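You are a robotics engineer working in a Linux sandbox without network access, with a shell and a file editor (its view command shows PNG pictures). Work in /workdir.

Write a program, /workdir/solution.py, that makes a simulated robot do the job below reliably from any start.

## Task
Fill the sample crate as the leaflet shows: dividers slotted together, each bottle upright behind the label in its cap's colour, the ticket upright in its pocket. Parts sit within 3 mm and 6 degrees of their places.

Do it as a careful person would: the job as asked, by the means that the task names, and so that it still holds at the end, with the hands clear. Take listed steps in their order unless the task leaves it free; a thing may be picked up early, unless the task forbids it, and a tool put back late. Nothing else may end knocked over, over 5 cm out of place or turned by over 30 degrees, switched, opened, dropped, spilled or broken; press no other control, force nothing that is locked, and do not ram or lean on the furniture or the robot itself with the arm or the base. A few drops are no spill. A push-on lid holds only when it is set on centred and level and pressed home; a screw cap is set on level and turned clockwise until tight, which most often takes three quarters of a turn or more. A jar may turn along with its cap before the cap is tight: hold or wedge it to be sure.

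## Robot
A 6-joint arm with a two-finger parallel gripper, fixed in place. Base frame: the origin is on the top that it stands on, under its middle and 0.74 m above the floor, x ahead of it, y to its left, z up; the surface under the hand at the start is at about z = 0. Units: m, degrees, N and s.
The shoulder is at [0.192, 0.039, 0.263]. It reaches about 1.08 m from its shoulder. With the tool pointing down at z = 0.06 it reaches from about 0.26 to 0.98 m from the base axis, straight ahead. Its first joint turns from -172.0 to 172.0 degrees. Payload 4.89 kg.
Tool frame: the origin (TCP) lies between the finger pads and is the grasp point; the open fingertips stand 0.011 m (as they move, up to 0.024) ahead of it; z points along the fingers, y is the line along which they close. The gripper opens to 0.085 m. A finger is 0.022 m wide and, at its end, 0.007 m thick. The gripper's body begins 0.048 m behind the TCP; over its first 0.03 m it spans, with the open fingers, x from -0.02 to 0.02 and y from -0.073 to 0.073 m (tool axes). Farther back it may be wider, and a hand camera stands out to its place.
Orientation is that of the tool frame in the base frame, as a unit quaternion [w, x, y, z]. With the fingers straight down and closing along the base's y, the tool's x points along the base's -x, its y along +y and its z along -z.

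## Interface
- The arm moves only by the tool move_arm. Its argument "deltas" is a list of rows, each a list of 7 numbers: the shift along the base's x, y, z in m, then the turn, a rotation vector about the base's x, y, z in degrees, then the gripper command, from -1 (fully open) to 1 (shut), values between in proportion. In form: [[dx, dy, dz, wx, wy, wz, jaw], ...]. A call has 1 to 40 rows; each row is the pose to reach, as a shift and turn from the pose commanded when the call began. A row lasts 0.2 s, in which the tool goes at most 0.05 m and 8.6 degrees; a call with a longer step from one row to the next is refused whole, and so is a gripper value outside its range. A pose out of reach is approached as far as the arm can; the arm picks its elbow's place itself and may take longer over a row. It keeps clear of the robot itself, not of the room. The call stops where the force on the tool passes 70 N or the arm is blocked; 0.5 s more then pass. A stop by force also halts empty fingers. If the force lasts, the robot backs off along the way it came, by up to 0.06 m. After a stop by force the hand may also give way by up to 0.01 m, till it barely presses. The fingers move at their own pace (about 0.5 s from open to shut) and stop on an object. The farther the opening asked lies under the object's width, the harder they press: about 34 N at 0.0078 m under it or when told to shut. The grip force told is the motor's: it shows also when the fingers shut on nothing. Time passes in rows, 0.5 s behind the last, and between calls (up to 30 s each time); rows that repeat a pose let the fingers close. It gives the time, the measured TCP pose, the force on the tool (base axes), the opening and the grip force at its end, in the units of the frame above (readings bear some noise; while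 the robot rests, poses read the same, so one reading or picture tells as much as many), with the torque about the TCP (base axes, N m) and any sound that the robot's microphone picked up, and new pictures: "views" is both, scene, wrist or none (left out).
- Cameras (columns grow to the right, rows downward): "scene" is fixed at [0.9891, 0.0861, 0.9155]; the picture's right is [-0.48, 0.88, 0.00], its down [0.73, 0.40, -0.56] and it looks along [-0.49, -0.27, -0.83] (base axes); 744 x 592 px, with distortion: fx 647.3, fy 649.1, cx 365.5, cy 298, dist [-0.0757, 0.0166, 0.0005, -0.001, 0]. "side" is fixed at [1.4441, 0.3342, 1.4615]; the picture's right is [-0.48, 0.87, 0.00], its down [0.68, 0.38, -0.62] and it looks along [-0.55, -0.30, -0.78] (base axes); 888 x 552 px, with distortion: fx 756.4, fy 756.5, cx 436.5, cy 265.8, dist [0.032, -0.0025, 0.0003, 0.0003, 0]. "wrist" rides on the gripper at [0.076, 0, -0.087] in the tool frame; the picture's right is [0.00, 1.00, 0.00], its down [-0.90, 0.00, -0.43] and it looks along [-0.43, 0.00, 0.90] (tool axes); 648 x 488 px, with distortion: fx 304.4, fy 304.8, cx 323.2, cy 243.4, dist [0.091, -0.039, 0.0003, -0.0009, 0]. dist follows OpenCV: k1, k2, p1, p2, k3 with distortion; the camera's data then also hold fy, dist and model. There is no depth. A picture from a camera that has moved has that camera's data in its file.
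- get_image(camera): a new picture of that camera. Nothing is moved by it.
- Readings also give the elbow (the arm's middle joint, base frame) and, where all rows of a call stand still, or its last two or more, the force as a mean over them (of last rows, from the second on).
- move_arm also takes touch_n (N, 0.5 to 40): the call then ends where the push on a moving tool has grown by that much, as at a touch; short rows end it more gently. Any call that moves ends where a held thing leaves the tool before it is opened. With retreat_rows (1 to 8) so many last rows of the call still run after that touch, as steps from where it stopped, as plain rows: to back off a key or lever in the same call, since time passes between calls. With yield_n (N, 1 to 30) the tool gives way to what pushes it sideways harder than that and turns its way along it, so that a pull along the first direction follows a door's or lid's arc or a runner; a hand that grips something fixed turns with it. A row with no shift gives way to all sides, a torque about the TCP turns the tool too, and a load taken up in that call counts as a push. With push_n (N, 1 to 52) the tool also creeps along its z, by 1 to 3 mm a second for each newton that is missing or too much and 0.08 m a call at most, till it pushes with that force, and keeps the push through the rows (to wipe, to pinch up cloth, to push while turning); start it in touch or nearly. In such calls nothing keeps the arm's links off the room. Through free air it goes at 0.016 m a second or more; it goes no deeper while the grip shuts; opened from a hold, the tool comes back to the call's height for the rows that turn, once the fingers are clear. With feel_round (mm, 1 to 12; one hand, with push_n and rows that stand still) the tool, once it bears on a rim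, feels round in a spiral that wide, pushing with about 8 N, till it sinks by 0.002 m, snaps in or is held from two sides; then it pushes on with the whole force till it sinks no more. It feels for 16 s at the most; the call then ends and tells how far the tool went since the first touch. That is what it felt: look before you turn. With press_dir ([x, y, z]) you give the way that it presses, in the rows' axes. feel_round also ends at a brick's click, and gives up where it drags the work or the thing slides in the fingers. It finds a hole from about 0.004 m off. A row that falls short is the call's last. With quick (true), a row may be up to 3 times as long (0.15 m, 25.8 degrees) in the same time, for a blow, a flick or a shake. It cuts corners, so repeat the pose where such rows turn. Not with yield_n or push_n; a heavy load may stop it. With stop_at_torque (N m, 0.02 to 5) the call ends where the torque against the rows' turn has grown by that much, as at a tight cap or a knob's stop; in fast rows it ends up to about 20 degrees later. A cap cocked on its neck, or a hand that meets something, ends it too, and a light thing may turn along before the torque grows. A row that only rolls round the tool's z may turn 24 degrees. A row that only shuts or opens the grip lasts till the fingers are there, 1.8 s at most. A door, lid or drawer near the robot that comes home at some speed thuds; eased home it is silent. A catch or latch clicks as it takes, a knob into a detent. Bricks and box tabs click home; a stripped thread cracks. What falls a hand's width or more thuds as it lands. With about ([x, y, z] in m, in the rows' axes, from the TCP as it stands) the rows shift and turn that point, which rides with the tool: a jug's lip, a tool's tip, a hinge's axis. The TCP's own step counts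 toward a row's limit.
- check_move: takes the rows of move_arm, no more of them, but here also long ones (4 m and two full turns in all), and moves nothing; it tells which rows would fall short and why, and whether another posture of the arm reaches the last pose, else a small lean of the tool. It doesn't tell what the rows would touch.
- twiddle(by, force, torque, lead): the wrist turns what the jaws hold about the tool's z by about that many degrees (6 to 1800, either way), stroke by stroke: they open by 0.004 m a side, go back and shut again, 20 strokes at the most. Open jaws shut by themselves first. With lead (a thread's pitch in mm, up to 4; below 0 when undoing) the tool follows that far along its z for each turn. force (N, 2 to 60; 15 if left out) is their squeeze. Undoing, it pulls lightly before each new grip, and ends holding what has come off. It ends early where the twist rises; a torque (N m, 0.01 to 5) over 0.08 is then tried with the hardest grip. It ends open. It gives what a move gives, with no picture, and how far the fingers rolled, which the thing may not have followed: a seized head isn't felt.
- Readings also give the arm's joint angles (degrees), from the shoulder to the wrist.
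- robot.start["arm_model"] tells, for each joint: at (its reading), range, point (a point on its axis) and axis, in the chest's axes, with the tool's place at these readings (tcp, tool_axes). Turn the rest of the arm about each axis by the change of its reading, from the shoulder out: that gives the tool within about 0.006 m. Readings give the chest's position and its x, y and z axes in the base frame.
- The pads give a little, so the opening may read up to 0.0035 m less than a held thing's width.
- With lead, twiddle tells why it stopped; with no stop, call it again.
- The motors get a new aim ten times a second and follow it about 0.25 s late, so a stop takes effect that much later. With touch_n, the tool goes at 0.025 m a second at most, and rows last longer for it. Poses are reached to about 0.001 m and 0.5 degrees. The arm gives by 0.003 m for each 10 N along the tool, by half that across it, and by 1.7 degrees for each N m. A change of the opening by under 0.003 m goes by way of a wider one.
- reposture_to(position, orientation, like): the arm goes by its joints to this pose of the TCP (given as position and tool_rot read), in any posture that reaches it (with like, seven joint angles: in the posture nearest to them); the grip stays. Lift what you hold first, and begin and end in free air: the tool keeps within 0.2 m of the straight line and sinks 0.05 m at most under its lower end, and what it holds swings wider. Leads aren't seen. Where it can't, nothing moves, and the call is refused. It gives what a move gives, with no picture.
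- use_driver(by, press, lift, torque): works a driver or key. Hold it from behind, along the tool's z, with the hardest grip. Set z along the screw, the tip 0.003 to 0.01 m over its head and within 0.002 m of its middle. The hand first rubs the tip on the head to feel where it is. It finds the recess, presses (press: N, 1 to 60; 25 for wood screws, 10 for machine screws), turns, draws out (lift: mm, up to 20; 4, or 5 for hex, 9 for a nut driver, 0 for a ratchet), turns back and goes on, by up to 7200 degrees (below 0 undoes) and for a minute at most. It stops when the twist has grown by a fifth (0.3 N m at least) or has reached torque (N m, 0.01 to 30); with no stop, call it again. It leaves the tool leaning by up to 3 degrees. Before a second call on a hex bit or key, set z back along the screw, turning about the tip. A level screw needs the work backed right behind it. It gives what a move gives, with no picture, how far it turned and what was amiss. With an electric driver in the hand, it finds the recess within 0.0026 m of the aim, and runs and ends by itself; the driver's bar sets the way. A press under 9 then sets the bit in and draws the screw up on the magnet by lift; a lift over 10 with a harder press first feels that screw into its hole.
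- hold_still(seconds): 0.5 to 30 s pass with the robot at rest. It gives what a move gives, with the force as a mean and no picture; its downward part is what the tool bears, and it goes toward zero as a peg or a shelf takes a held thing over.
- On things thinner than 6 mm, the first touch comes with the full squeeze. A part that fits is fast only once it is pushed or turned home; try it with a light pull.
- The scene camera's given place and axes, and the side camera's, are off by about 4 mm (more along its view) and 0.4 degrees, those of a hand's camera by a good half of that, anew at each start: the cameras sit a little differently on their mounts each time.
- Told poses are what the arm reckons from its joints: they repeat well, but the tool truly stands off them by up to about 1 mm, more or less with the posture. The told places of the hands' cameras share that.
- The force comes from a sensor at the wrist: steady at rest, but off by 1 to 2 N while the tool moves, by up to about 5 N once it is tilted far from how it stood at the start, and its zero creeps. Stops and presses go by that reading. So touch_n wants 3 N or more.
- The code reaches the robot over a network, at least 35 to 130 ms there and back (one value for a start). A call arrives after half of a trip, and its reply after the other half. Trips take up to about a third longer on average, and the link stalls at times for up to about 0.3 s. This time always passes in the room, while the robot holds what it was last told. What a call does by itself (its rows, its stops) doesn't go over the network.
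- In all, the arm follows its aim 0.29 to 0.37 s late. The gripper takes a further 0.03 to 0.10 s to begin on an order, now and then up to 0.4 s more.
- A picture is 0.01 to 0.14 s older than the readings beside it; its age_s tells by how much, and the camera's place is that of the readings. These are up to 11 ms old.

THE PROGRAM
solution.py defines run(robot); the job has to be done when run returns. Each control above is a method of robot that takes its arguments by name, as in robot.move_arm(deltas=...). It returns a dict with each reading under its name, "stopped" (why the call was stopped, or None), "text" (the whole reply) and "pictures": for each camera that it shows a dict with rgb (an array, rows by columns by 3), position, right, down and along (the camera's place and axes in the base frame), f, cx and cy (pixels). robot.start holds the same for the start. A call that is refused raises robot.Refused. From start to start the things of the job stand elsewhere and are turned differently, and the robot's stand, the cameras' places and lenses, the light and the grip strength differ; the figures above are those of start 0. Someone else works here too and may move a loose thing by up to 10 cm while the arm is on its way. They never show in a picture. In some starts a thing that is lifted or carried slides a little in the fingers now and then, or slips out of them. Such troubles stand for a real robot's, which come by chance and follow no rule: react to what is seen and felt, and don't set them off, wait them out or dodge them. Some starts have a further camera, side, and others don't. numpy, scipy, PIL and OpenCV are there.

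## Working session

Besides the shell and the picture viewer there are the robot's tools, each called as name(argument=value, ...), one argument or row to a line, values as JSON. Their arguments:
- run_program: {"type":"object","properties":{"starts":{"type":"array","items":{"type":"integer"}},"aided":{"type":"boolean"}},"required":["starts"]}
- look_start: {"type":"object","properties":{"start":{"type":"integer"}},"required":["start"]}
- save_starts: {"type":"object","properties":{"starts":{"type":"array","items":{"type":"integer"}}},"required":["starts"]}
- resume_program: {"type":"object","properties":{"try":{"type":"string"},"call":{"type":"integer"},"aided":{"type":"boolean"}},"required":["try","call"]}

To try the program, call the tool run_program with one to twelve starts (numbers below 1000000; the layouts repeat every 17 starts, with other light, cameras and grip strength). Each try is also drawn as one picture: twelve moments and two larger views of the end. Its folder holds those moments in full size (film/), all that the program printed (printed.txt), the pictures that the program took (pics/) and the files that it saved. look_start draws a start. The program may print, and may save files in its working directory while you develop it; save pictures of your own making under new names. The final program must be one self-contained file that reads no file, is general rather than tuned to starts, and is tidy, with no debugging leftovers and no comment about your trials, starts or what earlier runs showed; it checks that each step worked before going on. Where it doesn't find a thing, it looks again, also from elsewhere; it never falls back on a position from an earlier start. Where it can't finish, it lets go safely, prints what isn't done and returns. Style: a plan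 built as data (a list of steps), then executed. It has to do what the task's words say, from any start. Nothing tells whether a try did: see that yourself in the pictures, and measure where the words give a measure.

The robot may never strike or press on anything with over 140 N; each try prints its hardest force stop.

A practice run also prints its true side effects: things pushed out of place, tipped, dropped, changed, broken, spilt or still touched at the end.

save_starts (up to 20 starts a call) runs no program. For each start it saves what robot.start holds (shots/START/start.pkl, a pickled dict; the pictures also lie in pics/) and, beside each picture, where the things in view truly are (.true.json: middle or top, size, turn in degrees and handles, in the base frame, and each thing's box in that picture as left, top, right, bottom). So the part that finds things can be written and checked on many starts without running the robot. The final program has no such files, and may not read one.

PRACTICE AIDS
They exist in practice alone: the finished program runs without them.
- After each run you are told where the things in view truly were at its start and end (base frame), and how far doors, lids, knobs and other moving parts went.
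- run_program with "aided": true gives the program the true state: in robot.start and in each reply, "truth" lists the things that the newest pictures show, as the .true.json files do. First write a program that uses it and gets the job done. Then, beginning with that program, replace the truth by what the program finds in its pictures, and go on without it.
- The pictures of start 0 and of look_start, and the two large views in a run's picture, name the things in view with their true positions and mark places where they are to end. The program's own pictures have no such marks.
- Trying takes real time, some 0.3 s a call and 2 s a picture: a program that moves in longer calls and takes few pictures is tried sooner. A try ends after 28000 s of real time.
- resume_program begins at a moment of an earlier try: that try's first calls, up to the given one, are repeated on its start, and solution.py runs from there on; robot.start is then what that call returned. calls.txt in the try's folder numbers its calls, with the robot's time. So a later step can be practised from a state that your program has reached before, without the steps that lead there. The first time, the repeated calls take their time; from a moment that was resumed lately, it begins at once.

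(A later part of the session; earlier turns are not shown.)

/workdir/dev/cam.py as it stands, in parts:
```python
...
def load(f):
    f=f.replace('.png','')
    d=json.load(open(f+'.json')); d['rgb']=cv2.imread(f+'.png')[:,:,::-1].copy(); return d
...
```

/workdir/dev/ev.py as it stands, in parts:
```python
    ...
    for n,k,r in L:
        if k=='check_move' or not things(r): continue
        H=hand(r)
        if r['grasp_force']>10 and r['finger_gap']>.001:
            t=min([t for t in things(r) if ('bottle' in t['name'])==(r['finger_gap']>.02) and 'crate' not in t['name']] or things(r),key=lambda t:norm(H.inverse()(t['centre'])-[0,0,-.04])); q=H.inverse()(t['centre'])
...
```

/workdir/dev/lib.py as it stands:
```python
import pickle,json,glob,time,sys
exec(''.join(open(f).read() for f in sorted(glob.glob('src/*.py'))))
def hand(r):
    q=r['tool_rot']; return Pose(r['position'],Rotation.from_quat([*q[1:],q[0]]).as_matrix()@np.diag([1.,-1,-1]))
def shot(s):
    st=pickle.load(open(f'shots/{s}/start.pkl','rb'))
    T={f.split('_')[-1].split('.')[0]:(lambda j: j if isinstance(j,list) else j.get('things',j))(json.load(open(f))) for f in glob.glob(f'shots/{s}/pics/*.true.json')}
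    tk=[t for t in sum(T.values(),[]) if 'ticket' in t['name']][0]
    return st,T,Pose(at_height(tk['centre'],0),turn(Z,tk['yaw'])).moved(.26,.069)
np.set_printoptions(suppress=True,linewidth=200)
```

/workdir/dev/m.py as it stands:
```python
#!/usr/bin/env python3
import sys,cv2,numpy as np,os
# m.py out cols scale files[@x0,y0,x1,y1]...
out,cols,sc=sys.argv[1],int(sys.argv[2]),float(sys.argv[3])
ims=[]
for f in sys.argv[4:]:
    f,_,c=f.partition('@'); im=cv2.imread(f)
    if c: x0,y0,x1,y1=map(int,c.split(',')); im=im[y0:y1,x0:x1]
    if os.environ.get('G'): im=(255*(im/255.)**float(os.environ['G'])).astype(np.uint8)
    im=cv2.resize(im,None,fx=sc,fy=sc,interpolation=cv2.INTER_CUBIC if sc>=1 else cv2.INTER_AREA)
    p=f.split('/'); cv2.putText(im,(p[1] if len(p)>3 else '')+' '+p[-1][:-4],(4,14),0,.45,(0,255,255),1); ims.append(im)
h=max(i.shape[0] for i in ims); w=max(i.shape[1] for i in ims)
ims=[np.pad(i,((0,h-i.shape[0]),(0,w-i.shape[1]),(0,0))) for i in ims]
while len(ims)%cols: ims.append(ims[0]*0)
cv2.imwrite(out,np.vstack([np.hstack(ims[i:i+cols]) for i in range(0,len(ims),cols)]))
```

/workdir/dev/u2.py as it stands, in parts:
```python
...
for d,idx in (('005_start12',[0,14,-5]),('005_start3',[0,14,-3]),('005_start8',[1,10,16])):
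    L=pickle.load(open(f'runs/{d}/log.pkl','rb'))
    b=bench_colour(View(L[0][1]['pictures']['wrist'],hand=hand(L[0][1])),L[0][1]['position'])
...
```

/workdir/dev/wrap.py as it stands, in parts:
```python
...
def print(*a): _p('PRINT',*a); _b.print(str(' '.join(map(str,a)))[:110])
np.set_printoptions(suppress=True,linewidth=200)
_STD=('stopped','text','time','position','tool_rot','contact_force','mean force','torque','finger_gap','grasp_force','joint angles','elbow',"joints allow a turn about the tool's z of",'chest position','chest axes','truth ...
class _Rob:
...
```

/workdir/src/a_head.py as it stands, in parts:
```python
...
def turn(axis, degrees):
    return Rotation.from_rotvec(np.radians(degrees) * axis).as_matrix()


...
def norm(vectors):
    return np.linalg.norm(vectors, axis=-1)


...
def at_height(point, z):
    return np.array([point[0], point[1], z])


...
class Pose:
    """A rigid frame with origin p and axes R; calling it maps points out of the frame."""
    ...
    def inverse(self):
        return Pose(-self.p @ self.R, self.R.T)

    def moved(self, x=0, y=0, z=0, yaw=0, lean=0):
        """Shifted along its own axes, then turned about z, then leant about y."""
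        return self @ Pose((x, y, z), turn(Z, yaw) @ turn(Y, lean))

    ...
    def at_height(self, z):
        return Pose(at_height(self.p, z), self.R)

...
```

run_program(
  starts=[17,18,19,21,22,23,24,25,26,27,6,7],
  aided=true,
)

```text
start 17: the program ran to its end; ended at 426 s after 283 calls; force stops 0; side effects: none; picture: runs/008_start17/film.png
truly, at the start (base frame, m): long divider middle [0.81, -0.325, 0.036], turned 180.0 degrees; short divider middle [0.81, -0.245, 0.036], turned 180.0 degrees; long divider middle [0.81, -0.365, 0.036], turned 180.0 degrees; short divider middle [0.81, -0.285, 0.037], turned 180.0 degrees; lot ticket middle [0.81, -0.206, 0.04], turned 180.0 degrees; white-capped bottle middle [0.275, -0.274, 0.044], turned -20.0 degrees; white-capped bottle middle [0.473, -0.077, 0.044], turned 149.0 degrees; white-capped bottle middle [0.223, -0.451, 0.044], turned 104.0 degrees; blue-capped bottle middle [0.335, -0.107, 0.044], turned -100.0 degrees; blue-capped bottle middle [0.392, -0.364, 0.044], turned 64.0 degrees; blue-capped bottle middle [0.26, -0.186, 0.044], turned -129.0 degrees; red-capped bottle middle [0.374, -0.243, 0.044], turned -88.0 degrees; red-capped bottle middle [0.317, -0.403, 0.044], turned 88.0 degrees; red-capped bottle middle [0.174, -0.255, 0.044], turned -7.0 degrees; sample crate middle [0.547, -0.275, 0.028], turned 180.0 degrees; leaflet middle [0.615, -0.546, 0.133], turned -178.0 degrees
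truly, at the end (base frame, m): long divider middle [0.55, -0.301, 0.036], turned -180.0 degrees; short divider middle [0.521, -0.275, 0.036], turned 90.0 degrees; long divider middle [0.55, -0.248, 0.036], turned -180.0 degrees; short divider middle [0.578, -0.274, 0.036], turned 90.0 degrees; lot ticket middle [0.46, -0.276, 0.053], turned -90.0 degrees; white-capped bottle middle [0.607, -0.275, 0.049], turned 16.0 degrees; white-capped bottle middle [0.607, -0.328, 0.049], turned -178.0 degrees; white-capped bottle middle [0.607, -0.221, 0.049], turned 151.0 degrees; blue-capped bottle middle [0.55, -0.274, 0.049], turned -104.0 degrees; blue-capped bottle middle [0.55, -0.329, 0.049], turned 81.0 degrees; blue-capped bottle middle [0.55, -0.221, 0.049], turned -97.0 degrees; red-capped bottle middle [0.493, -0.328, 0.049], turned -71.0 degrees; red-capped bottle middle [0.494, -0.275, 0.049], turned 121.0 degrees; red-capped bottle middle [0.493, -0.221, 0.049], turned 40.0 degrees; sample crate middle [0.546, -0.275, 0.028], turned -180.0 degrees; leaflet middle [0.615, -0.546, 0.133], turned -178.0 degrees
SLID? long divider
SLID? white-capped bottle
SLID? ticket

start 18: the program ran to its end; ended at 324 s after 285 calls; force stops 0; side effects: none; picture: runs/008_start18/film.png
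truly, at the start (base frame, m): long divider middle [0.325, -0.29, 0.036], turned -90.0 degrees; short divider middle [0.245, -0.29, 0.036], turned -90.0 degrees; long divider middle [0.365, -0.29, 0.036], turned -90.0 degrees; short divider middle [0.285, -0.29, 0.037], turned -90.0 degrees; lot ticket middle [0.206, -0.29, 0.04], turned -90.0 degrees; white-capped bottle middle [0.274, -0.825, 0.044], turned 70.0 degrees; white-capped bottle middle [0.167, -0.739, 0.044], turned -73.0 degrees; white-capped bottle middle [0.406, -0.924, 0.044], turned -142.0 degrees; blue-capped bottle middle [0.076, -0.797, 0.044], turned -6.0 degrees; blue-capped bottle middle [0.353, -0.726, 0.044], turned 148.0 degrees; blue-capped bottle middle [0.154, -0.845, 0.044], turned -57.0 degrees; red-capped bottle middle [0.25, -0.721, 0.044], turned 43.0 degrees; red-capped bottle middle [0.351, -0.815, 0.044], turned -167.0 degrees; red-capped bottle middle [0.26, -0.915, 0.044], turned 125.0 degrees; sample crate middle [0.275, -0.553, 0.028], turned -90.0 degrees
truly, at the end (base frame, m): long divider middle [0.307, -0.548, 0.061], turned -93.0 degrees; short divider middle [0.279, -0.521, 0.1], turned -2.0 degrees; long divider middle [0.249, -0.551, 0.036], turned -90.0 degrees; short divider middle [0.28, -0.527, 0.085], turned -3.0 degrees; lot ticket middle [0.206, -0.29, 0.04], turned -90.0 degrees; white-capped bottle middle [0.274, -0.825, 0.044], turned 70.0 degrees; white-capped bottle middle [0.167, -0.739, 0.044], turned -73.0 degrees; white-capped bottle middle [0.406, -0.924, 0.044], turned -142.0 degrees; blue-capped bottle middle [0.076, -0.797, 0.044], turned -6.0 degrees; blue-capped bottle middle [0.353, -0.726, 0.044], turned 148.0 degrees; blue-capped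 bottle middle [0.154, -0.845, 0.044], turned -57.0 degrees; red-capped bottle middle [0.25, -0.721, 0.044], turned 43.0 degrees; red-capped bottle middle [0.351, -0.815, 0.044], turned -167.0 degrees; red-capped bottle middle [0.26, -0.915, 0.044], turned 125.0 degrees; sample crate middle [0.276, -0.554, 0.028], turned -90.0 degrees; leaflet middle [0.505, -0.64, 0.133], turned -88.0 degrees
short divider: the short divider does not go in
short divider: the short divider does not go in
short divider: no standing short divider is to be seen
short divider: no standing short divider is to be seen
short divider: no standing short divider is to be seen
short divider: no standing short divider is to be seen
Not finished: the short divider could not be placed

start 19: the program ran to its end; ended at 391 s after 270 calls; force stops 0; side effects: none; picture: runs/008_start19/film.png
truly, at the start (base frame, m): long divider middle [0.86, -0.275, 0.036], turned 180.0 degrees; short divider middle [0.86, -0.195, 0.036], turned 180.0 degrees; long divider middle [0.86, -0.315, 0.036], turned 180.0 degrees; short divider middle [0.86, -0.235, 0.037], turned 180.0 degrees; lot ticket middle [0.86, -0.156, 0.04], turned 180.0 degrees; white-capped bottle middle [0.326, -0.222, 0.044], turned -18.0 degrees; white-capped bottle middle [0.493, -0.039, 0.044], turned -176.0 degrees; white-capped bottle middle [0.329, -0.434, 0.044], turned 134.0 degrees; blue-capped bottle middle [0.238, -0.154, 0.044], turned -92.0 degrees; blue-capped bottle middle [0.41, -0.3, 0.044], turned 67.0 degrees; blue-capped bottle middle [0.419, -0.111, 0.044], turned -174.0 degrees; red-capped bottle middle [0.419, -0.22, 0.044], turned -49.0 degrees; red-capped bottle middle [0.284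, -0.317, 0.044], turned 108.0 degrees; red-capped bottle middle [0.243, -0.226, 0.044], turned 18.0 degrees; sample crate middle [0.597, -0.225, 0.028], turned 180.0 degrees
truly, at the end (base frame, m): long divider middle [0.6, -0.251, 0.036], turned 180.0 degrees; short divider middle [0.572, -0.225, 0.036], turned 90.0 degrees; long divider middle [0.601, -0.198, 0.036], turned 180.0 degrees; short divider middle [0.629, -0.225, 0.036], turned 90.0 degrees; lot ticket middle [0.509, -0.224, 0.053], turned -90.0 degrees; white-capped bottle middle [0.658, -0.225, 0.049], turned -2.0 degrees; white-capped bottle middle [0.658, -0.279, 0.049], turned -144.0 degrees; white-capped bottle middle [0.658, -0.172, 0.049], turned 150.0 degrees; blue-capped bottle middle [0.601, -0.172, 0.049], turned -46.0 degrees; blue-capped bottle middle [0.6, -0.279, 0.049], turned 78.0 degrees; blue-capped bottle middle [0.6, -0.226, 0.049], turned -173.0 degrees; red-capped bottle middle [0.544, -0.278, 0.049], turned -32.0 degrees; red-capped bottle middle [0.544, -0.224, 0.049], turned 139.0 degrees; red-capped bottle middle [0.544, -0.172, 0.049], turned 65.0 degrees; sample crate middle [0.597, -0.225, 0.028], turned 180.0 degrees; leaflet middle [0.615, -0.474, 0.133], turned -176.0 degrees
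blue-capped bottle: the blue-capped bottle is not in the fingers

start 21: the program ran to its end; ended at 382 s after 267 calls; force stops 0; side effects: none; picture: runs/008_start21/film.png
truly, at the start (base frame, m): long divider middle [0.86, -0.275, 0.036], turned -180.0 degrees; short divider middle [0.86, -0.195, 0.036], turned -180.0 degrees; long divider middle [0.86, -0.315, 0.036], turned -180.0 degrees; short divider middle [0.86, -0.235, 0.037], turned 180.0 degrees; lot ticket middle [0.86, -0.156, 0.04], turned -180.0 degrees; white-capped bottle middle [0.325, -0.232, 0.044], turned -9.0 degrees; white-capped bottle middle [0.457, -0.109, 0.044], turned -47.0 degrees; white-capped bottle middle [0.307, -0.408, 0.044], turned 113.0 degrees; blue-capped bottle middle [0.368, -0.029, 0.044], turned -113.0 degrees; blue-capped bottle middle [0.403, -0.311, 0.044], turned -28.0 degrees; blue-capped bottle middle [0.324, -0.124, 0.044], turned -120.0 degrees; red-capped bottle middle [0.415, -0.224, 0.044], turned -66.0 degrees; red-capped bottle middle [0.294, -0.315, 0.044], turned 81.0 degrees; red-capped bottle middle [0.201, -0.169, 0.044], turned -2.0 degrees; leaflet middle [0.602, -0.487, 0.133], turned 177.0 degrees
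truly, at the end (base frame, m): long divider middle [0.6, -0.252, 0.036], turned 180.0 degrees; short divider middle [0.572, -0.226, 0.036], turned 90.0 degrees; long divider middle [0.601, -0.199, 0.036], turned 180.0 degrees; short divider middle [0.629, -0.225, 0.036], turned 90.0 degrees; lot ticket middle [0.511, -0.226, 0.053], turned -90.0 degrees; white-capped bottle middle [0.658, -0.227, 0.049], turned 55.0 degrees; white-capped bottle middle [0.658, -0.279, 0.049], turned -1.0 degrees; white-capped bottle middle [0.658, -0.172, 0.049], turned 145.0 degrees; blue-capped bottle middle [0.601, -0.172, 0.049], turned -126.0 degrees; blue-capped bottle middle [0.601, -0.278, 0.049], turned -11.0 degrees; blue-capped bottle middle [0.602, -0.226, 0.049], turned -103.0 degrees; red-capped bottle middle [0.545, -0.279, 0.049], turned -49.0 degrees; red-capped bottle middle [0.544, -0.225, 0.049], turned 113.0 degrees; red-capped bottle middle [0.544, -0.172, 0.049], turned -1.0 degrees; sample crate middle [0.597, -0.226, 0.028], turned 180.0 degrees; leaflet middle [0.602, -0.487, 0.133], turned 177.0 degrees

start 22: the program ran to its end; ended at 412 s after 271 calls; force stops 0; side effects: none; picture: runs/008_start22/film.png
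truly, at the start (base frame, m): long divider middle [0.86, -0.275, 0.036], turned -180.0 degrees; short divider middle [0.86, -0.195, 0.036], turned -180.0 degrees; long divider middle [0.86, -0.315, 0.036], turned -180.0 degrees; short divider middle [0.86, -0.235, 0.037], turned 180.0 degrees; lot ticket middle [0.86, -0.156, 0.04], turned -180.0 degrees; white-capped bottle middle [0.325, -0.224, 0.044], turned -20.0 degrees; white-capped bottle middle [0.51, -0.013, 0.044], turned 145.0 degrees; white-capped bottle middle [0.225, -0.389, 0.044], turned 120.0 degrees; blue-capped bottle middle [0.322, -0.034, 0.044], turned -81.0 degrees; blue-capped bottle middle [0.434, -0.301, 0.044], turned 62.0 degrees; blue-capped bottle middle [0.411, -0.096, 0.044], turned -129.0 degrees; red-capped bottle middle [0.412, -0.181, 0.044], turned -67.0 degrees; red-capped bottle middle [0.271, -0.311, 0.044], turned 80.0 degrees; red-capped bottle middle [0.308, -0.118, 0.044], turned 34.0 degrees; sample crate middle [0.597, -0.225, 0.028], turned -180.0 degrees; leaflet middle [0.516, -0.48, 0.133], turned 174.0 degrees
truly, at the end (base frame, m): long divider middle [0.6, -0.251, 0.036], turned 180.0 degrees; short divider middle [0.572, -0.225, 0.036], turned 90.0 degrees; long divider middle [0.6, -0.198, 0.036], turned 180.0 degrees; short divider middle [0.628, -0.225, 0.036], turned 90.0 degrees; lot ticket middle [0.51, -0.225, 0.053], turned -90.0 degrees; white-capped bottle middle [0.657, -0.226, 0.049], turned 12.0 degrees; white-capped bottle middle [0.658, -0.278, 0.049], turned 177.0 degrees; white-capped bottle middle [0.658, -0.171, 0.049], turned 152.0 degrees; blue-capped bottle middle [0.601, -0.171, 0.049], turned -79.0 degrees; blue-capped bottle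 middle [0.6, -0.279, 0.049], turned 79.0 degrees; blue-capped bottle middle [0.6, -0.225, 0.049], turned -127.0 degrees; red-capped bottle middle [0.544, -0.278, 0.049], turned -50.0 degrees; red-capped bottle middle [0.544, -0.172, 0.049], turned 127.0 degrees; red-capped bottle middle [0.544, -0.225, 0.049], turned 51.0 degrees; sample crate middle [0.597, -0.225, 0.028], turned -180.0 degrees; leaflet middle [0.516, -0.48, 0.133], turned 174.0 degrees

start 23: the program ran to its end; ended at 407 s after 274 calls; force stops 0; side effects: none; picture: runs/008_start23/film.png
truly, at the start (base frame, m): long divider middle [0.81, -0.325, 0.036], turned -180.0 degrees; short divider middle [0.81, -0.245, 0.036], turned -180.0 degrees; long divider middle [0.81, -0.365, 0.036], turned -180.0 degrees; short divider middle [0.81, -0.285, 0.037], turned 180.0 degrees; lot ticket middle [0.81, -0.206, 0.04], turned -180.0 degrees; white-capped bottle middle [0.275, -0.274, 0.044], turned -20.0 degrees; white-capped bottle middle [0.376, -0.198, 0.044], turned 177.0 degrees; white-capped bottle middle [0.158, -0.422, 0.044], turned -94.0 degrees; blue-capped bottle middle [0.196, -0.17, 0.044], turned -106.0 degrees; blue-capped bottle middle [0.404, -0.348, 0.044], turned 86.0 degrees; blue-capped bottle middle [0.288, -0.145, 0.044], turned -131.0 degrees; red-capped bottle middle [0.37, -0.274, 0.044], turned -43.0 degrees; red-capped bottle middle [0.289, -0.356, 0.044], turned 76.0 degrees; red-capped bottle middle [0.189, -0.331, 0.044], turned -178.0 degrees; leaflet middle [0.549, -0.528, 0.133], turned 174.0 degrees; sample crate middle [0.547, -0.275, 0.028], turned -180.0 degrees
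truly, at the end (base frame, m): long divider middle [0.549, -0.302, 0.036], turned -180.0 degrees; short divider middle [0.521, -0.275, 0.036], turned 90.0 degrees; long divider middle [0.55, -0.249, 0.036], turned 180.0 degrees; short divider middle [0.578, -0.275, 0.036], turned 90.0 degrees; lot ticket middle [0.46, -0.276, 0.053], turned -90.0 degrees; white-capped bottle middle [0.608, -0.275, 0.049], turned 11.0 degrees; white-capped bottle middle [0.607, -0.33, 0.049], turned -122.0 degrees; white-capped bottle middle [0.608, -0.223, 0.049], turned -50.0 degrees; blue-capped bottle middle [0.55, -0.221, 0.049], turned -105.0 degrees; blue-capped bottle middle [0.55, -0.329, 0.049], turned 73.0 degrees; blue-capped bottle middle [0.55, -0.275, 0.049], turned -114.0 degrees; red-capped bottle middle [0.493, -0.328, 0.049], turned -26.0 degrees; red-capped bottle middle [0.495, -0.276, 0.049], turned 106.0 degrees; red-capped bottle middle [0.493, -0.221, 0.049], turned -132.0 degrees; sample crate middle [0.546, -0.275, 0.028], turned 180.0 degrees; leaflet middle [0.549, -0.528, 0.133], turned 174.0 degrees

start 24: the program ran to its end; ended at 377 s after 285 calls; force stops 0; side effects: none; picture: runs/008_start24/film.png
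truly, at the start (base frame, m): long divider middle [0.81, -0.325, 0.036], turned -180.0 degrees; short divider middle [0.81, -0.245, 0.036], turned -180.0 degrees; long divider middle [0.81, -0.365, 0.036], turned -180.0 degrees; short divider middle [0.81, -0.285, 0.037], turned 180.0 degrees; lot ticket middle [0.81, -0.206, 0.04], turned -180.0 degrees; white-capped bottle middle [0.275, -0.274, 0.044], turned -20.0 degrees; white-capped bottle middle [0.48, -0.084, 0.044], turned 178.0 degrees; white-capped bottle middle [0.268, -0.447, 0.044], turned 152.0 degrees; blue-capped bottle middle [0.269, -0.106, 0.044], turned -120.0 degrees; blue-capped bottle middle [0.349, -0.355, 0.044], turned -87.0 degrees; blue-capped bottle middle [0.385, -0.178, 0.044], turned -102.0 degrees; red-capped bottle middle [0.358, -0.253, 0.044], turned -68.0 degrees; red-capped bottle middle [0.251, -0.368, 0.044], turned 95.0 degrees; red-capped bottle middle [0.208, -0.194, 0.044], turned 13.0 degrees; leaflet middle [0.582, -0.523, 0.133], turned 172.0 degrees; sample crate middle [0.547, -0.275, 0.028], turned -180.0 degrees
truly, at the end (base frame, m): long divider middle [0.551, -0.3, 0.045], turned -180.0 degrees; short divider middle [0.58, -0.283, 0.105], turned 88.0 degrees; long divider middle [0.546, -0.247, 0.061], turned -179.0 degrees; short divider middle [0.581, -0.277, 0.072], turned 90.0 degrees; lot ticket middle [0.81, -0.206, 0.04], turned -180.0 degrees; white-capped bottle middle [0.275, -0.274, 0.044], turned -20.0 degrees; white-capped bottle middle [0.48, -0.084, 0.044], turned 178.0 degrees; white-capped bottle middle [0.268, -0.447, 0.044], turned 152.0 degrees; blue-capped bottle middle [0.269, -0.106, 0.044], turned -120.0 degrees; blue-capped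 bottle middle [0.349, -0.355, 0.044], turned -87.0 degrees; blue-capped bottle middle [0.385, -0.178, 0.044], turned -102.0 degrees; red-capped bottle middle [0.358, -0.253, 0.044], turned -68.0 degrees; red-capped bottle middle [0.251, -0.368, 0.044], turned 95.0 degrees; red-capped bottle middle [0.208, -0.194, 0.044], turned 13.0 degrees; leaflet middle [0.582, -0.523, 0.133], turned 172.0 degrees; sample crate middle [0.547, -0.275, 0.028], turned -180.0 degrees
short divider: the short divider does not go in
SLID? short divider
short divider: the short divider does not go in
short divider: no standing short divider is to be seen
short divider: no standing short divider is to be seen
short divider: no standing short divider is to be seen
short divider: no standing short divider is to be seen
Not finished: the short divider could not be placed

start 25: the program ran to its end; ended at 294 s after 240 calls; force stops 0; side effects: none; picture: runs/008_start25/film.png
truly, at the start (base frame, m): long divider middle [0.435, 0.025, 0.036], turned -45.0 degrees; short divider middle [0.378, -0.032, 0.036], turned -45.0 degrees; long divider middle [0.463, 0.053, 0.036], turned -45.0 degrees; short divider middle [0.406, -0.004, 0.037], turned -45.0 degrees; lot ticket middle [0.351, -0.059, 0.04], turned -45.0 degrees; white-capped bottle middle [0.777, -0.39, 0.044], turned 115.0 degrees; white-capped bottle middle [0.575, -0.406, 0.044], turned -31.0 degrees; white-capped bottle middle [0.87, -0.264, 0.044], turned -64.0 degrees; blue-capped bottle middle [0.727, -0.571, 0.044], turned 22.0 degrees; blue-capped bottle middle [0.766, -0.249, 0.044], turned -154.0 degrees; blue-capped bottle middle [0.735, -0.47, 0.044], turned -40.0 degrees; red-capped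 bottle middle [0.651, -0.357, 0.044], turned 63.0 degrees; red-capped bottle middle [0.837, -0.337, 0.044], turned -125.0 degrees; red-capped bottle middle [0.84, -0.442, 0.044], turned 172.0 degrees; sample crate middle [0.586, -0.197, 0.028], turned -45.0 degrees
truly, at the end (base frame, m): long divider middle [0.616, -0.19, 0.064], turned -45.0 degrees; short divider middle [0.378, -0.032, 0.036], turned -45.0 degrees; long divider middle [0.588, -0.162, 0.115], turned -46.0 degrees; short divider middle [0.406, -0.004, 0.037], turned -45.0 degrees; lot ticket middle [0.351, -0.059, 0.04], turned -45.0 degrees; white-capped bottle middle [0.777, -0.39, 0.044], turned 115.0 degrees; white-capped bottle middle [0.575, -0.406, 0.044], turned -31.0 degrees; white-capped bottle middle [0.87, -0.264, 0.044], turned -64.0 degrees; blue-capped bottle middle [0.727, -0.571, 0.044], turned 22.0 degrees; blue-capped bottle middle [0.766, -0.249, 0.044], turned -154.0 degrees; blue-capped bottle middle [0.735, -0.47, 0.044], turned -40.0 degrees; red-capped bottle middle [0.651, -0.357, 0.044], turned 63.0 degrees; red-capped bottle middle [0.837, -0.337, 0.044], turned -125.0 degrees; red-capped bottle middle [0.84, -0.442, 0.044], turned 172.0 degrees; sample crate middle [0.586, -0.197, 0.028], turned -45.0 degrees; leaflet middle [0.715, 0.026, 0.133], turned -48.0 degrees
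long divider: the long divider does not go in
long divider: the long divider does not go in
long divider: no standing long divider is to be seen
long divider: no standing long divider is to be seen
long divider: no standing long divider is to be seen
long divider: no standing long divider is to be seen
Not finished: the long divider could not be placed

start 26: the program ran to its end; ended at 361 s after 302 calls; force stops 0; side effects: none; picture: runs/008_start26/film.png
truly, at the start (base frame, m): long divider middle [0.325, -0.29, 0.036], turned -90.0 degrees; short divider middle [0.245, -0.29, 0.036], turned -90.0 degrees; long divider middle [0.365, -0.29, 0.036], turned -90.0 degrees; short divider middle [0.285, -0.29, 0.037], turned -90.0 degrees; lot ticket middle [0.206, -0.29, 0.04], turned -90.0 degrees; white-capped bottle middle [0.274, -0.825, 0.044], turned 70.0 degrees; white-capped bottle middle [0.118, -0.725, 0.044], turned -61.0 degrees; white-capped bottle middle [0.446, -0.904, 0.044], turned -117.0 degrees; blue-capped bottle middle [0.147, -0.896, 0.044], turned -1.0 degrees; blue-capped bottle middle [0.362, -0.721, 0.044], turned 144.0 degrees; blue-capped bottle middle [0.176, -0.825, 0.044], turned -77.0 degrees; red-capped bottle middle [0.25, -0.714, 0.044], turned 47.0 degrees; red-capped bottle middle [0.369, -0.807, 0.044], turned -164.0 degrees; red-capped bottle middle [0.281, -0.919, 0.044], turned 114.0 degrees; sample crate middle [0.275, -0.553, 0.028], turned -90.0 degrees
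truly, at the end (base frame, m): long divider middle [0.303, -0.548, 0.061], turned -91.0 degrees; short divider middle [0.277, -0.523, 0.101], turned -1.0 degrees; long divider middle [0.25, -0.548, 0.061], turned -91.0 degrees; short divider middle [0.277, -0.527, 0.084], turned 0.0 degrees; lot ticket middle [0.206, -0.29, 0.04], turned -90.0 degrees; white-capped bottle middle [0.274, -0.825, 0.044], turned 70.0 degrees; white-capped bottle middle [0.118, -0.725, 0.044], turned -61.0 degrees; white-capped bottle middle [0.446, -0.904, 0.044], turned -117.0 degrees; blue-capped bottle middle [0.147, -0.896, 0.044], turned -1.0 degrees; blue-capped bottle middle [0.362, -0.721, 0.044], turned 144.0 degrees; blue-capped bottle middle [0.176, -0.825, 0.044], turned -77.0 degrees; red-capped bottle middle [0.25, -0.714, 0.044], turned 47.0 degrees; red-capped bottle middle [0.369, -0.807, 0.044], turned -164.0 degrees; red-capped bottle middle [0.281, -0.919, 0.044], turned 114.0 degrees; sample crate middle [0.275, -0.554, 0.028], turned -90.0 degrees; leaflet middle [0.548, -0.607, 0.133], turned -93.0 degrees
short divider: the short divider does not go in
short divider: the short divider does not go in
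short divider: no standing short divider is to be seen
short divider: no standing short divider is to be seen
short divider: no standing short divider is to be seen
short divider: no standing short divider is to be seen
Not finished: the short divider could not be placed

start 27: the program ran to its end; ended at 370 s after 259 calls; force stops 0; side effects: none; picture: runs/008_start27/film.png
truly, at the start (base frame, m): long divider middle [0.86, -0.325, 0.036], turned -180.0 degrees; short divider middle [0.86, -0.245, 0.036], turned -180.0 degrees; long divider middle [0.86, -0.365, 0.036], turned -180.0 degrees; short divider middle [0.86, -0.285, 0.037], turned 180.0 degrees; lot ticket middle [0.86, -0.206, 0.04], turned -180.0 degrees; white-capped bottle middle [0.32, -0.289, 0.044], turned -8.0 degrees; white-capped bottle middle [0.437, -0.127, 0.044], turned 174.0 degrees; white-capped bottle middle [0.238, -0.413, 0.044], turned 112.0 degrees; blue-capped bottle middle [0.311, -0.091, 0.044], turned -81.0 degrees; blue-capped bottle middle [0.411, -0.363, 0.044], turned -16.0 degrees; blue-capped bottle middle [0.328, -0.199, 0.044], turned -113.0 degrees; red-capped bottle middle [0.425, -0.276, 0.044], turned -35.0 degrees; red-capped bottle middle [0.335, -0.364, 0.044], turned 66.0 degrees; red-capped bottle middle [0.206, -0.283, 0.044], turned 8.0 degrees
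truly, at the end (base frame, m): long divider middle [0.599, -0.302, 0.036], turned 180.0 degrees; short divider middle [0.57, -0.275, 0.036], turned 90.0 degrees; long divider middle [0.599, -0.249, 0.036], turned 180.0 degrees; short divider middle [0.628, -0.275, 0.036], turned 90.0 degrees; lot ticket middle [0.51, -0.276, 0.053], turned -90.0 degrees; white-capped bottle middle [0.657, -0.274, 0.049], turned 24.0 degrees; white-capped bottle middle [0.657, -0.328, 0.049], turned -139.0 degrees; white-capped bottle middle [0.657, -0.223, 0.049], turned 159.0 degrees; blue-capped bottle middle [0.6, -0.221, 0.049], turned -65.0 degrees; blue-capped bottle middle [0.6, -0.328, 0.049], turned 1.0 degrees; blue-capped bottle middle [0.599, -0.274, 0.049], turned -97.0 degrees; red-capped bottle middle [0.542, -0.329, 0.049], turned -19.0 degrees; red-capped bottle middle [0.543, -0.275, 0.049], turned 96.0 degrees; red-capped bottle middle [0.544, -0.22, 0.049], turned 54.0 degrees; sample crate middle [0.596, -0.275, 0.028], turned 180.0 degrees; leaflet middle [0.562, -0.536, 0.133], turned -173.0 degrees
SLID? blue-capped bottle

start 6: the program ran to its end; ended at 434 s after 317 calls; force stops 0; side effects: none; picture: runs/008_start6/film.png
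truly, at the start (base frame, m): long divider middle [0.81, -0.325, 0.036], turned -180.0 degrees; short divider middle [0.81, -0.245, 0.036], turned -180.0 degrees; long divider middle [0.81, -0.365, 0.036], turned -180.0 degrees; short divider middle [0.81, -0.285, 0.037], turned 180.0 degrees; lot ticket middle [0.81, -0.206, 0.04], turned -180.0 degrees; white-capped bottle middle [0.275, -0.274, 0.044], turned -20.0 degrees; white-capped bottle middle [0.376, -0.198, 0.044], turned 177.0 degrees; white-capped bottle middle [0.158, -0.422, 0.044], turned -94.0 degrees; blue-capped bottle middle [0.196, -0.17, 0.044], turned -106.0 degrees; blue-capped bottle middle [0.404, -0.348, 0.044], turned 86.0 degrees; blue-capped bottle middle [0.288, -0.145, 0.044], turned -131.0 degrees; red-capped bottle middle [0.37, -0.274, 0.044], turned -43.0 degrees; red-capped bottle middle [0.289, -0.356, 0.044], turned 76.0 degrees; red-capped bottle middle [0.189, -0.331, 0.044], turned -178.0 degrees; leaflet middle [0.549, -0.528, 0.133], turned 174.0 degrees; sample crate middle [0.547, -0.275, 0.028], turned -180.0 degrees
truly, at the end (base frame, m): long divider middle [0.549, -0.302, 0.036], turned 180.0 degrees; short divider middle [0.521, -0.275, 0.036], turned 90.0 degrees; long divider middle [0.549, -0.249, 0.036], turned 180.0 degrees; short divider middle [0.578, -0.275, 0.036], turned 90.0 degrees; lot ticket middle [0.458, -0.276, 0.053], turned -90.0 degrees; white-capped bottle middle [0.607, -0.276, 0.049], turned 11.0 degrees; white-capped bottle middle [0.607, -0.329, 0.049], turned -125.0 degrees; white-capped bottle middle [0.607, -0.223, 0.049], turned -47.0 degrees; blue-capped bottle middle [0.55, -0.221, 0.049], turned -128.0 degrees; blue-capped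 bottle middle [0.55, -0.329, 0.049], turned 73.0 degrees; blue-capped bottle middle [0.55, -0.275, 0.049], turned -114.0 degrees; red-capped bottle middle [0.493, -0.327, 0.049], turned -26.0 degrees; red-capped bottle middle [0.495, -0.276, 0.049], turned 106.0 degrees; red-capped bottle middle [0.493, -0.221, 0.049], turned -132.0 degrees; sample crate middle [0.546, -0.275, 0.028], turned 180.0 degrees; leaflet middle [0.549, -0.528, 0.133], turned 174.0 degrees
SLID? white-capped bottle
blue-capped bottle: stopped in row 3: the held thing left the tool; the commanded pose is now the measured one
SLID? ticket

start 7: the program ran to its end; ended at 406 s after 272 calls; force stops 0; side effects: none; picture: runs/008_start7/film.png
truly, at the start (base frame, m): long divider middle [0.81, -0.325, 0.036], turned -180.0 degrees; short divider middle [0.81, -0.245, 0.036], turned -180.0 degrees; long divider middle [0.81, -0.365, 0.036], turned -180.0 degrees; short divider middle [0.81, -0.285, 0.037], turned 180.0 degrees; lot ticket middle [0.81, -0.206, 0.04], turned -180.0 degrees; white-capped bottle middle [0.275, -0.274, 0.044], turned -20.0 degrees; white-capped bottle middle [0.48, -0.084, 0.044], turned 178.0 degrees; white-capped bottle middle [0.268, -0.447, 0.044], turned 152.0 degrees; blue-capped bottle middle [0.269, -0.106, 0.044], turned -120.0 degrees; blue-capped bottle middle [0.349, -0.355, 0.044], turned -87.0 degrees; blue-capped bottle middle [0.385, -0.178, 0.044], turned -102.0 degrees; red-capped bottle middle [0.358, -0.253, 0.044], turned -68.0 degrees; red-capped bottle middle [0.251, -0.368, 0.044], turned 95.0 degrees; red-capped bottle middle [0.208, -0.194, 0.044], turned 13.0 degrees; leaflet middle [0.582, -0.523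, 0.133], turned 172.0 degrees; sample crate middle [0.547, -0.275, 0.028], turned -180.0 degrees
truly, at the end (base frame, m): long divider middle [0.551, -0.301, 0.036], turned 180.0 degrees; short divider middle [0.522, -0.274, 0.036], turned 90.0 degrees; long divider middle [0.551, -0.248, 0.036], turned 180.0 degrees; short divider middle [0.58, -0.275, 0.036], turned 90.0 degrees; lot ticket middle [0.46, -0.276, 0.053], turned -90.0 degrees; white-capped bottle middle [0.608, -0.275, 0.049], turned 11.0 degrees; white-capped bottle middle [0.609, -0.328, 0.049], turned -150.0 degrees; white-capped bottle middle [0.608, -0.222, 0.049], turned -177.0 degrees; blue-capped bottle middle [0.552, -0.221, 0.049], turned -107.0 degrees; blue-capped bottle middle [0.551, -0.275, 0.049], turned -55.0 degrees; blue-capped bottle middle [0.551, -0.328, 0.049], turned -101.0 degrees; red-capped bottle middle [0.494, -0.328, 0.049], turned -52.0 degrees; red-capped bottle middle [0.496, -0.276, 0.049], turned 127.0 degrees; red-capped bottle middle [0.494, -0.221, 0.049], turned 29.0 degrees; sample crate middle [0.547, -0.275, 0.028], turned 180.0 degrees; leaflet middle [0.582, -0.523, 0.133], turned 172.0 degrees
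```

```bash
cd /workdir; python -W ignore dev/ev.py 008
```

```text
Traceback (most recent call last):
  File "/workdir/dev/ev.py", line 16, in <module>
    H=hand(r)
  File "/workdir/dev/lib.py", line 4, in hand
    q=r['tool_rot']; return Pose(r['position'],Rotation.from_quat([*q[1:],q[0]]).as_matrix()@np.diag([1.,-1,-1]))
      ~^^^^^^^^^^^^
KeyError: 'tool_rot'
```

```bash
cd /workdir; sed -i "s/if k=='check_move' or not things(r)/if 'tool_rot' not in r or not things(r)/" dev/ev.py; python -W ignore dev/ev.py 008 | cut -c1-330
cat > dev/tl.py <<'E'
from lib import *
d,name,a,b=sys.argv[1],sys.argv[2],int(sys.argv[3]),int(sys.argv[4])
L=pickle.load(open(f'runs/{d}/log.pkl','rb'))['log']; C=None
for n,k,r in L:
    c=[t for t in r.get('truth') or [] if 'crate' in t['name']]
    if c: C=Pose(at_height(c[0]['centre'],0),turn(Z,c[0]['yaw'])).moved(-.0035)
    if a<=n<=b and 'tool_rot' in r:
        H=C.inverse()@hand(r); T=sorted([t for t in r['truth'] if name in t['name']],key=lambda t:norm(np.subtract(t['centre'],r['position'])))[:int(sys.argv[5]) if len(sys.argv)>5 else 1]
        print(n,np.round(H.p*1000,1),r['finger_gap'],np.round(r['contact_force']@C.R).astype(int),'STOP' if r['stopped'] else '',r.get('heard',''),*[(np.round(C.inverse()(t['centre'])*1000).astype(int).tolist(),t['tilt']) for t in T])
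E
python dev/tl.py 008_start18 long 25 58; echo; python dev/tl.py 008_start25 long 28 45
```

```text
start6 {'div': (0.7, 0), 'bot': (2.7, 0), 'tic': (1.6, 2)} t None n 317 chk 15 ['650'] slide#80 short div [ 1.  0. -3.] tilt0 slide#293 lot ticke [-1.  1. -2.] tilt3 SLID? white-capped bottle blue-capped bottle: stopped in row 3: the held thing left the to SLID? ticket 
start7 {'div': (1.0, 0), 'bot': (2.7, 0), 'tic': (1.0, 0)} t None n 272 chk 0 ['574'] slide#177 blue-capp [-2. -0. -1.] tilt2 
start17 {'div': (1.0, 0), 'bot': (1.5, 0), 'tic': (1.3, 0)} t None n 283 chk 0 ['613'] slide#48 long divi [ 0.  0. -9.] tilt0 slide#97 white-cap [-0. -0. -3.] tilt0 SLID? long divider SLID? white-capped bottle SLID? ticket 
start18 {'div': (71.6, 20), 'bot': (294.2, 0), 'tic': (358.0, 3)} t 324.0 n 285 chk 4 ['561'] short divider: the short divider does not go in short divider: the short divider does not go in short divider: no standing short divider is to be seen short divider: no standing short divider is to be seen short divider: no standing sho
start19 {'div': (0.7, 0), 'bot': (1.1, 0), 'tic': (1.6, 3)} t None n 270 chk 0 ['600'] blue-capped bottle: the blue-capped bottle is not in the fingers 
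start21 {'div': (1.0, 0), 'bot': (1.5, 0), 'tic': (0.8, 2)} t None n 267 chk 2 ['564'] 
start22 {'div': (1.0, 0), 'bot': (1.1, 0), 'tic': (0.2, 0)} t None n 271 chk 0 ['576'] 
start23 {'div': (0.7, 0), 'bot': (2.7, 0), 'tic': (1.3, 0)} t None n 274 chk 3 ['588'] 
start24 {'div': (69.1, 21), 'bot': (275.3, 0), 'tic': (356.8, 3)} t 376.6 n 285 chk 0 ['597'] slide#55 long divi [3. 0. 2.] tilt19 slide#102 short div [ 0. -0.  7.] tilt7 slide#103 short div [-0. -0.  3.] tilt6 slide#104 short div [-1.  0.  9.] tilt6 slide#113 short div [ -4.  -4. -40.] tilt10 slide#114 short div [ 4.  3. 40.] t
start25 {'div': (288.9, 22), 'bot': (289.4, 0), 'tic': (357.4, 3)} t 294.4 n 240 chk 4 ['503'] slide#63 long divi [-5.  0.  3.] tilt22 slide#65 long divi [ 1. -0.  9.] tilt22 slide#66 long divi [1. 1. 3.] tilt22 slide#67 long divi [-17.  -1. -25.] tilt21 long divider: the long divider does not go in long divider: the long divide
start26 {'div': (70.8, 19), 'bot': (312.6, 0), 'tic': (357.8, 3)} t 360.6 n 302 chk 4 ['605'] slide#34 long divi [ 2. -0.  1.] tilt8 slide#37 long divi [ 2. -0.  2.] tilt19 slide#58 long divi [ 3. -0.  2.] tilt19 short divider: the short divider does not go in short divider: the short divider does not go in short divider: no sta
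start27 {'div': (1.0, 0), 'bot': (2.5, 0), 'tic': (1.3, 0)} t None n 259 chk 0 ['560'] SLID? blue-capped bottle 
26 [-259.6   50.   101. ] 0.0196 [1 0 1]   ([-260, 50, 36], 0)
27 [-259.1   49.8   73.4] 0.0196 [1 1 0]   ([-260, 50, 36], 0)
28 [-259.1   49.9   73.5] 0.0028 [0 0 0]   ([-260, 50, 36], 0)
29 [-259.5   49.8  103.1] 0.0028 [1 1 0]   ([-260, 50, 66], 0)
30 [  0.3  26.7 144.2] 0.0028 [1 0 0]   ([0, 27, 107], 0)
32 [ -0.   27.  132.4] 0.0028 [1 1 0]   ([-1, 27, 95], 0)
33 [ -0.6  26.  128.2] 0.0028 [1 1 0]   ([-1, 26, 91], 0)
34 [  0.6  26.9 118.3] 0.0028 [1 0 0] STOP  ([-1, 27, 81], 4)
35 [ -1.   27.4 132.9] 0.0028 [1 1 0]   ([-3, 27, 96], 4)
36 [ -0.3  25.6 129.2] 0.0028 [0 0 0]   ([-2, 26, 92], 4)
37 [ -0.2  26.1 114.6] 0.0028 [1 1 1] STOP  ([-3, 26, 78], 8)
38 [  2.3  26.8 133.2] 0.0028 [1 0 0]   ([-1, 27, 97], 8)
39 [  2.2  27.  128.6] 0.0028 [1 0 0]   ([-1, 27, 92], 8)
40 [  2.4  26.7 104.7] 0.0028 [1 0 1] STOP  ([-2, 27, 69], 15)
41 [  0.5  25.7 132.1] 0.0028 [0 1 0]   ([-4, 26, 97], 15)
42 [  1.4  25.2 128.2] 0.0028 [ 1 -1  0]   ([-4, 25, 93], 15)
43 [ 1.7 25.7 95.7] 0.0032 [2 1 2] STOP  ([-4, 26, 61], 19)
44 [ 1.6 25.7 95.6] 0.0032 [1 1 2] STOP  ([-4, 26, 61], 19)
45 [ 1.4 25.5 95.4] 0.02 [1 0 0]   ([-4, 26, 61], 19)
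46 [  1.3  25.4 130.5] 0.02 [ 1  0 -1]   ([-4, 26, 61], 19)
47 [ 11.4   0.4 169.3] 0.0853 [-1  1  0]   ([-4, 26, 61], 19)
49 [-258.1   50.1  127. ] 0.0295 [1 1 0]   ([-259, 90, 36], 0)
51 [-257.9   90.1  126.7] 0.0295 [1 0 0]   ([-259, 90, 36], 0)
53 [-257.3   90.   100.5] 0.0196 [0 0 0]   ([-259, 90, 36], 0)
54 [-258.2   90.1   72.1] 0.0196 [1 0 0]   ([-259, 90, 36], 0)
55 [-258.1   90.1   72.1] 0.0028 [1 0 0]   ([-259, 90, 36], 0)
56 [-258.2   89.8  102.7] 0.0028 [1 0 0]   ([-259, 90, 66], 0)
57 [  0.5 -26.6 143. ] 0.0028 [1 0 0]   ([0, -27, 107], 0)

28 [-260.4   49.6   73.1] 0.0028 [0 0 0]   ([-260, 50, 36], 0)
29 [-260.4   49.9  102.8] 0.0028 [-1 -1 -1]   ([-260, 50, 66], 0)
30 [  0.2  26.2 144.2] 0.0028 [ 0 -1  0]   ([0, 26, 107], 0)
32 [  1.7  26.2 132.2] 0.0028 [ 0 -1  0]   ([1, 26, 95], 0)
33 [  1.4  26.3 127.9] 0.0028 [ 1 -1  0]   ([1, 26, 91], 0)
34 [  0.9  26.5 119.7] 0.0028 [-1 -1  0] STOP  ([2, 27, 83], 3)
35 [  0.2  26.2 132.8] 0.0028 [ 0 -1 -1]   ([1, 26, 96], 3)
36 [  0.2  26.  128.7] 0.0028 [ 0 -1  0]   ([1, 26, 92], 3)
37 [ -0.2  26.  116.2] 0.0028 [ 0 -1 -1] STOP  ([1, 26, 80], 4)
38 [  2.3  26.1 132.7] 0.0028 [ 0 -1 -1]   ([4, 26, 96], 4)
39 [  2.3  26.4 128.6] 0.0028 [ 0 -1  0]   ([4, 26, 92], 4)
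40 [  2.4  26.4 117.4] 0.0028 [0 0 0] STOP  ([4, 26, 81], 5)
41 [  1.1  25.2 132. ] 0.0028 [-1 -1 -1]   ([3, 25, 96], 5)
42 [  1.2  25.2 127.9] 0.0028 [ 0 -1  0]   ([3, 25, 92], 5)
43 [  1.2  24.7 114.2] 0.0028 [0 0 0] STOP  ([3, 25, 78], 7)
44 [  1.2  27.6 132.8] 0.0028 [ 0 -1 -1]   ([3, 28, 97], 8)
45 [  1.   27.4 128.9] 0.0028 [ 0 -1  0]   ([3, 28, 93], 8)
```

```bash
cd /workdir; for s in 23 7 27; do grep MISPL runs/008_start$s/log.txt | grep bottle | sed "s/.*('\(.\)[a-z]*-capped bottle', \([0-9.inf]*\), 'true', '\(\[[^]]*\]\).*/\1 \2 \3/" | tr -s ' ' | tr '\n' ';'; echo; done; python dev/tl.py 008_start23 red 266 274 3; grep LOOK runs/008_start{18,25,26,24}/log.txt | grep long | sed "s/runs.008_//; s/.log.txt:LOOK_AT_LOAD//; s/'//g" | cut -c1-170; grep -h "False" runs/008_start{6,17,27}/log.txt | sed "s/'//g" | cut -c13-130; f=$(ls runs/008_start23/pics/*wrist.png | tail -1); g=$(ls runs/008_start22/pics/*wrist.png | tail -1); python dev/m.py v/a.png 2 1 $f $g; grep -h -E " (near|carry|down|out) " runs/006_start2/log.txt | cut -d']' -f1,2 | head -16 | tr -s ' ' | tr '\n' ';'
```

```text
w 1.3 [-1.5 1.2 0. ];w 0.9 [-2.3 -1. 0. ];w 1.1 [-1.9 0.3 0. ];b 1.1 [-1.4 0.7 0. ];b 1.1 [-1.2 -0.3 0. ];b 1.5 [-1. -1.4 0. ];r 1.1 [-1.5 -0.2 0. ];r 1.3 [-1.3 0. 0. ];r 1.3 [-1. -1.1 0. ];
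w 1.2 [-1.1 -0.5 0. ];w 0.3 [ 0.2 -0.5 0. ];w 0.3 [ 0.6 -0.6 0. ];b 1.3 [-0.2 -0. 0. ];b 0.4 [0.3 0.1 0. ];b 1.1 [-0.3 -1.2 0. ];r 1.3 [-0.1 0.1 0. ];r 2.7 [-1.7 0.9 0. ];r 0.8 [ 0.7 -1.1 0. ];
w 0.9 [-0.4 -0.5 0. ];w 1.5 [-0.3 -1.5 0. ];w 0.7 [-0.1 0.4 0. ];b 0.9 [-0.3 -0.1 0. ];b 0.8 [ 0.9 -1.4 0. ];b 0.9 [ 0.1 -1.3 0. ];r 0.8 [0.9 0.9 0. ];r 1.1 [ 0.2 -0.3 0. ];r 3.0 [-0.6 -2. 0. ];
266 [ 91.8 -24.6 156. ] 0.0018 [0 0 0]   ([56, 0, 49], 0) ([56, -54, 49], 0) ([56, 53, 49], 0)
268 [ 90.6 -25.1 143.9] 0.0018 [0 0 0]   ([56, 0, 49], 0) ([56, -54, 49], 0) ([56, 53, 49], 0)
269 [ 89.8 -23.1 140. ] 0.0018 [0 0 0]   ([56, 0, 49], 0) ([56, -54, 49], 0) ([56, 53, 49], 0)
270 [ 89.7 -23.3  98.1] 0.0018 [ 0 -1  1] STOP  ([56, 0, 49], 0) ([56, -54, 49], 0) ([56, 53, 49], 0)
271 [ 89.7 -23.3  98.1] 0.008 [0 0 1]   ([54, 1, 49], 0) ([56, -54, 49], 0) ([56, 53, 49], 0)
272 [ 89.8 -23.2 132.9] 0.008 [ 0 -1  0]   ([54, 1, 49], 0) ([56, -54, 49], 0) ([56, 53, 49], 0)
273 [  0.6 -10.  169.5] 0.0851 [0 0 0]   ([54, 1, 49], 0) ([56, -54, 49], 0) ([56, 53, 49], 0)
start18 (long divider, True, array([-0.8, -0. , -0.5]), 0.05, true, [ 0.7 -0.3  0.3] yaw 0.1 tilt 0, crate, [-0.7 -0.1 56. ] yaw -0.1 tilt 0)
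start18 (long divider, True, array([-0.7,  0.3,  0.9]), 0.07, true, [0.7 0.1 0.1] yaw 0.0 tilt 0, crate, [-0.7  0.1 56. ] yaw -0.0 tilt 0)
start25 (long divider, True, array([ 0.3,  0.2, -0.1]), -0.36, true, [-0.2 -0.2 -0.1] yaw 0.8 tilt 0, crate, [-0.8  0.3 56. ] yaw 0.3 tilt 0)
start25 (long divider, True, array([-0.8, -0.1, -0.2]), 0.14, true, [-4.2 -0.   3. ] yaw 0.1 tilt 22, crate, [ 0.1 -0.  56. ] yaw 0.2 tilt 0)
start26 (long divider, True, array([-0.1, -1. ,  0.2]), 0.03, true, [-0.1  0.8  0.1] yaw -0.0 tilt 0, crate, [ 0.3 -0.4 56. ] yaw 0.0 tilt 0)
start26 (long divider, True, array([-0.2, -1.4, -0.3]), 0.1, true, [0.2 1.7 0.2] yaw -0.1 tilt 0, crate, [ 0.2 -0.6 56. ] yaw 0.1 tilt 0)
start24 (long divider, True, array([-0.3, -0.2,  0. ]), -0.11, true, [0.9 0.4 0.1] yaw 0.1 tilt 0, crate, [-0.8  0.6 56. ] yaw 0.1 tilt 0)
start24 (long divider, True, array([-0.4, -0.3,  0.5]), -0.07, true, [ 0.8  0.1 -0.6] yaw 0.1 tilt 0, crate, [-0.   0.6 56. ] yaw -0.0 tilt 0)
 (white-capped bottle, np.False_, array([ 0.1,  0. , -0.2]), -0.0, true, [-0.8 -0.7 -1.9] yaw -81.5 tilt 0, crate, [-0
 (ticket, False, array([-0.2,  0. ,  0.2]), -0.0, true, [-0.8  0.6 -2. ] yaw 0.4 tilt 3, crate, [-0.5 -0.1 56. ] yaw 0
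 (long divider, False, array([0.1, 0. , 0.3]), -0.0, true, [ 1.4  0.1 -8.4] yaw -0.1 tilt 0, crate, [ 0.6  0.5 56. ] y
 (white-capped bottle, np.False_, array([-0.5,  0. , -0.3]), 0.0, true, [-0.3  0.3 -2.3] yaw 44.7 tilt 0, crate, [ 0.6
 (ticket, False, array([ 0. ,  0. , -0.2]), -0.0, true, [-0.9 -1.1 -1.2] yaw -0.2 tilt 3, crate, [ 0.8  1.  56. ] yaw 
 (blue-capped bottle, np.False_, array([ 0.3,  0. , -0.4]), 0.0, true, [ 0.6 -0.7 -0.1] yaw -21.6 tilt 0, crate, [ 0.2
6.3 down [ 0. 0.5 -0.4] [0. 0.11 0. ;10.9 carry [-1. 0.3 0.1] [0. 0.11 0. ;11.8 near [-0.7 0.2 0.1] [0. 0.11 0. ;17.8 out [-0.3 0.1 0.1] [0. 0.11 0. ;21.1 down [0.6 0.1 0.1] [0. 0.11 0. ;25.7 carry [ 0.1 0.1 -0.4] [0. 0.11 0. ;26.6 near [ 0.3 0.3 -0.3] [0. 0.11 0. ;32.5 out [-0.1 0. -0.1] [0. 0.11 0. ;35.9 down [-0.4 0. -0.2] [0. 0.23 0. ;41.3 carry [-0.4 -0.1 -0.3] [-0.08 0.08 0.16;42.1 near [-0.4 0. -0.1] [-0.16 0.16 0.32;48.8 out [-0.4 0.1 -0.4] [ 0.08 -0.08 -0.16;52.9 down [-0.2 0.1 -0.3] [-0.34 0. 0.11;58.4 carry [-0.4 -0.1 -0.1] [ 0.08 -0.08 -0.08;59.3 near [-0.3 0. -0.2] [ 0.08 -0.08 -0. ;65.6 out [-0.1 0.2 0. ] [ 0. -0.16 -0. ;
```

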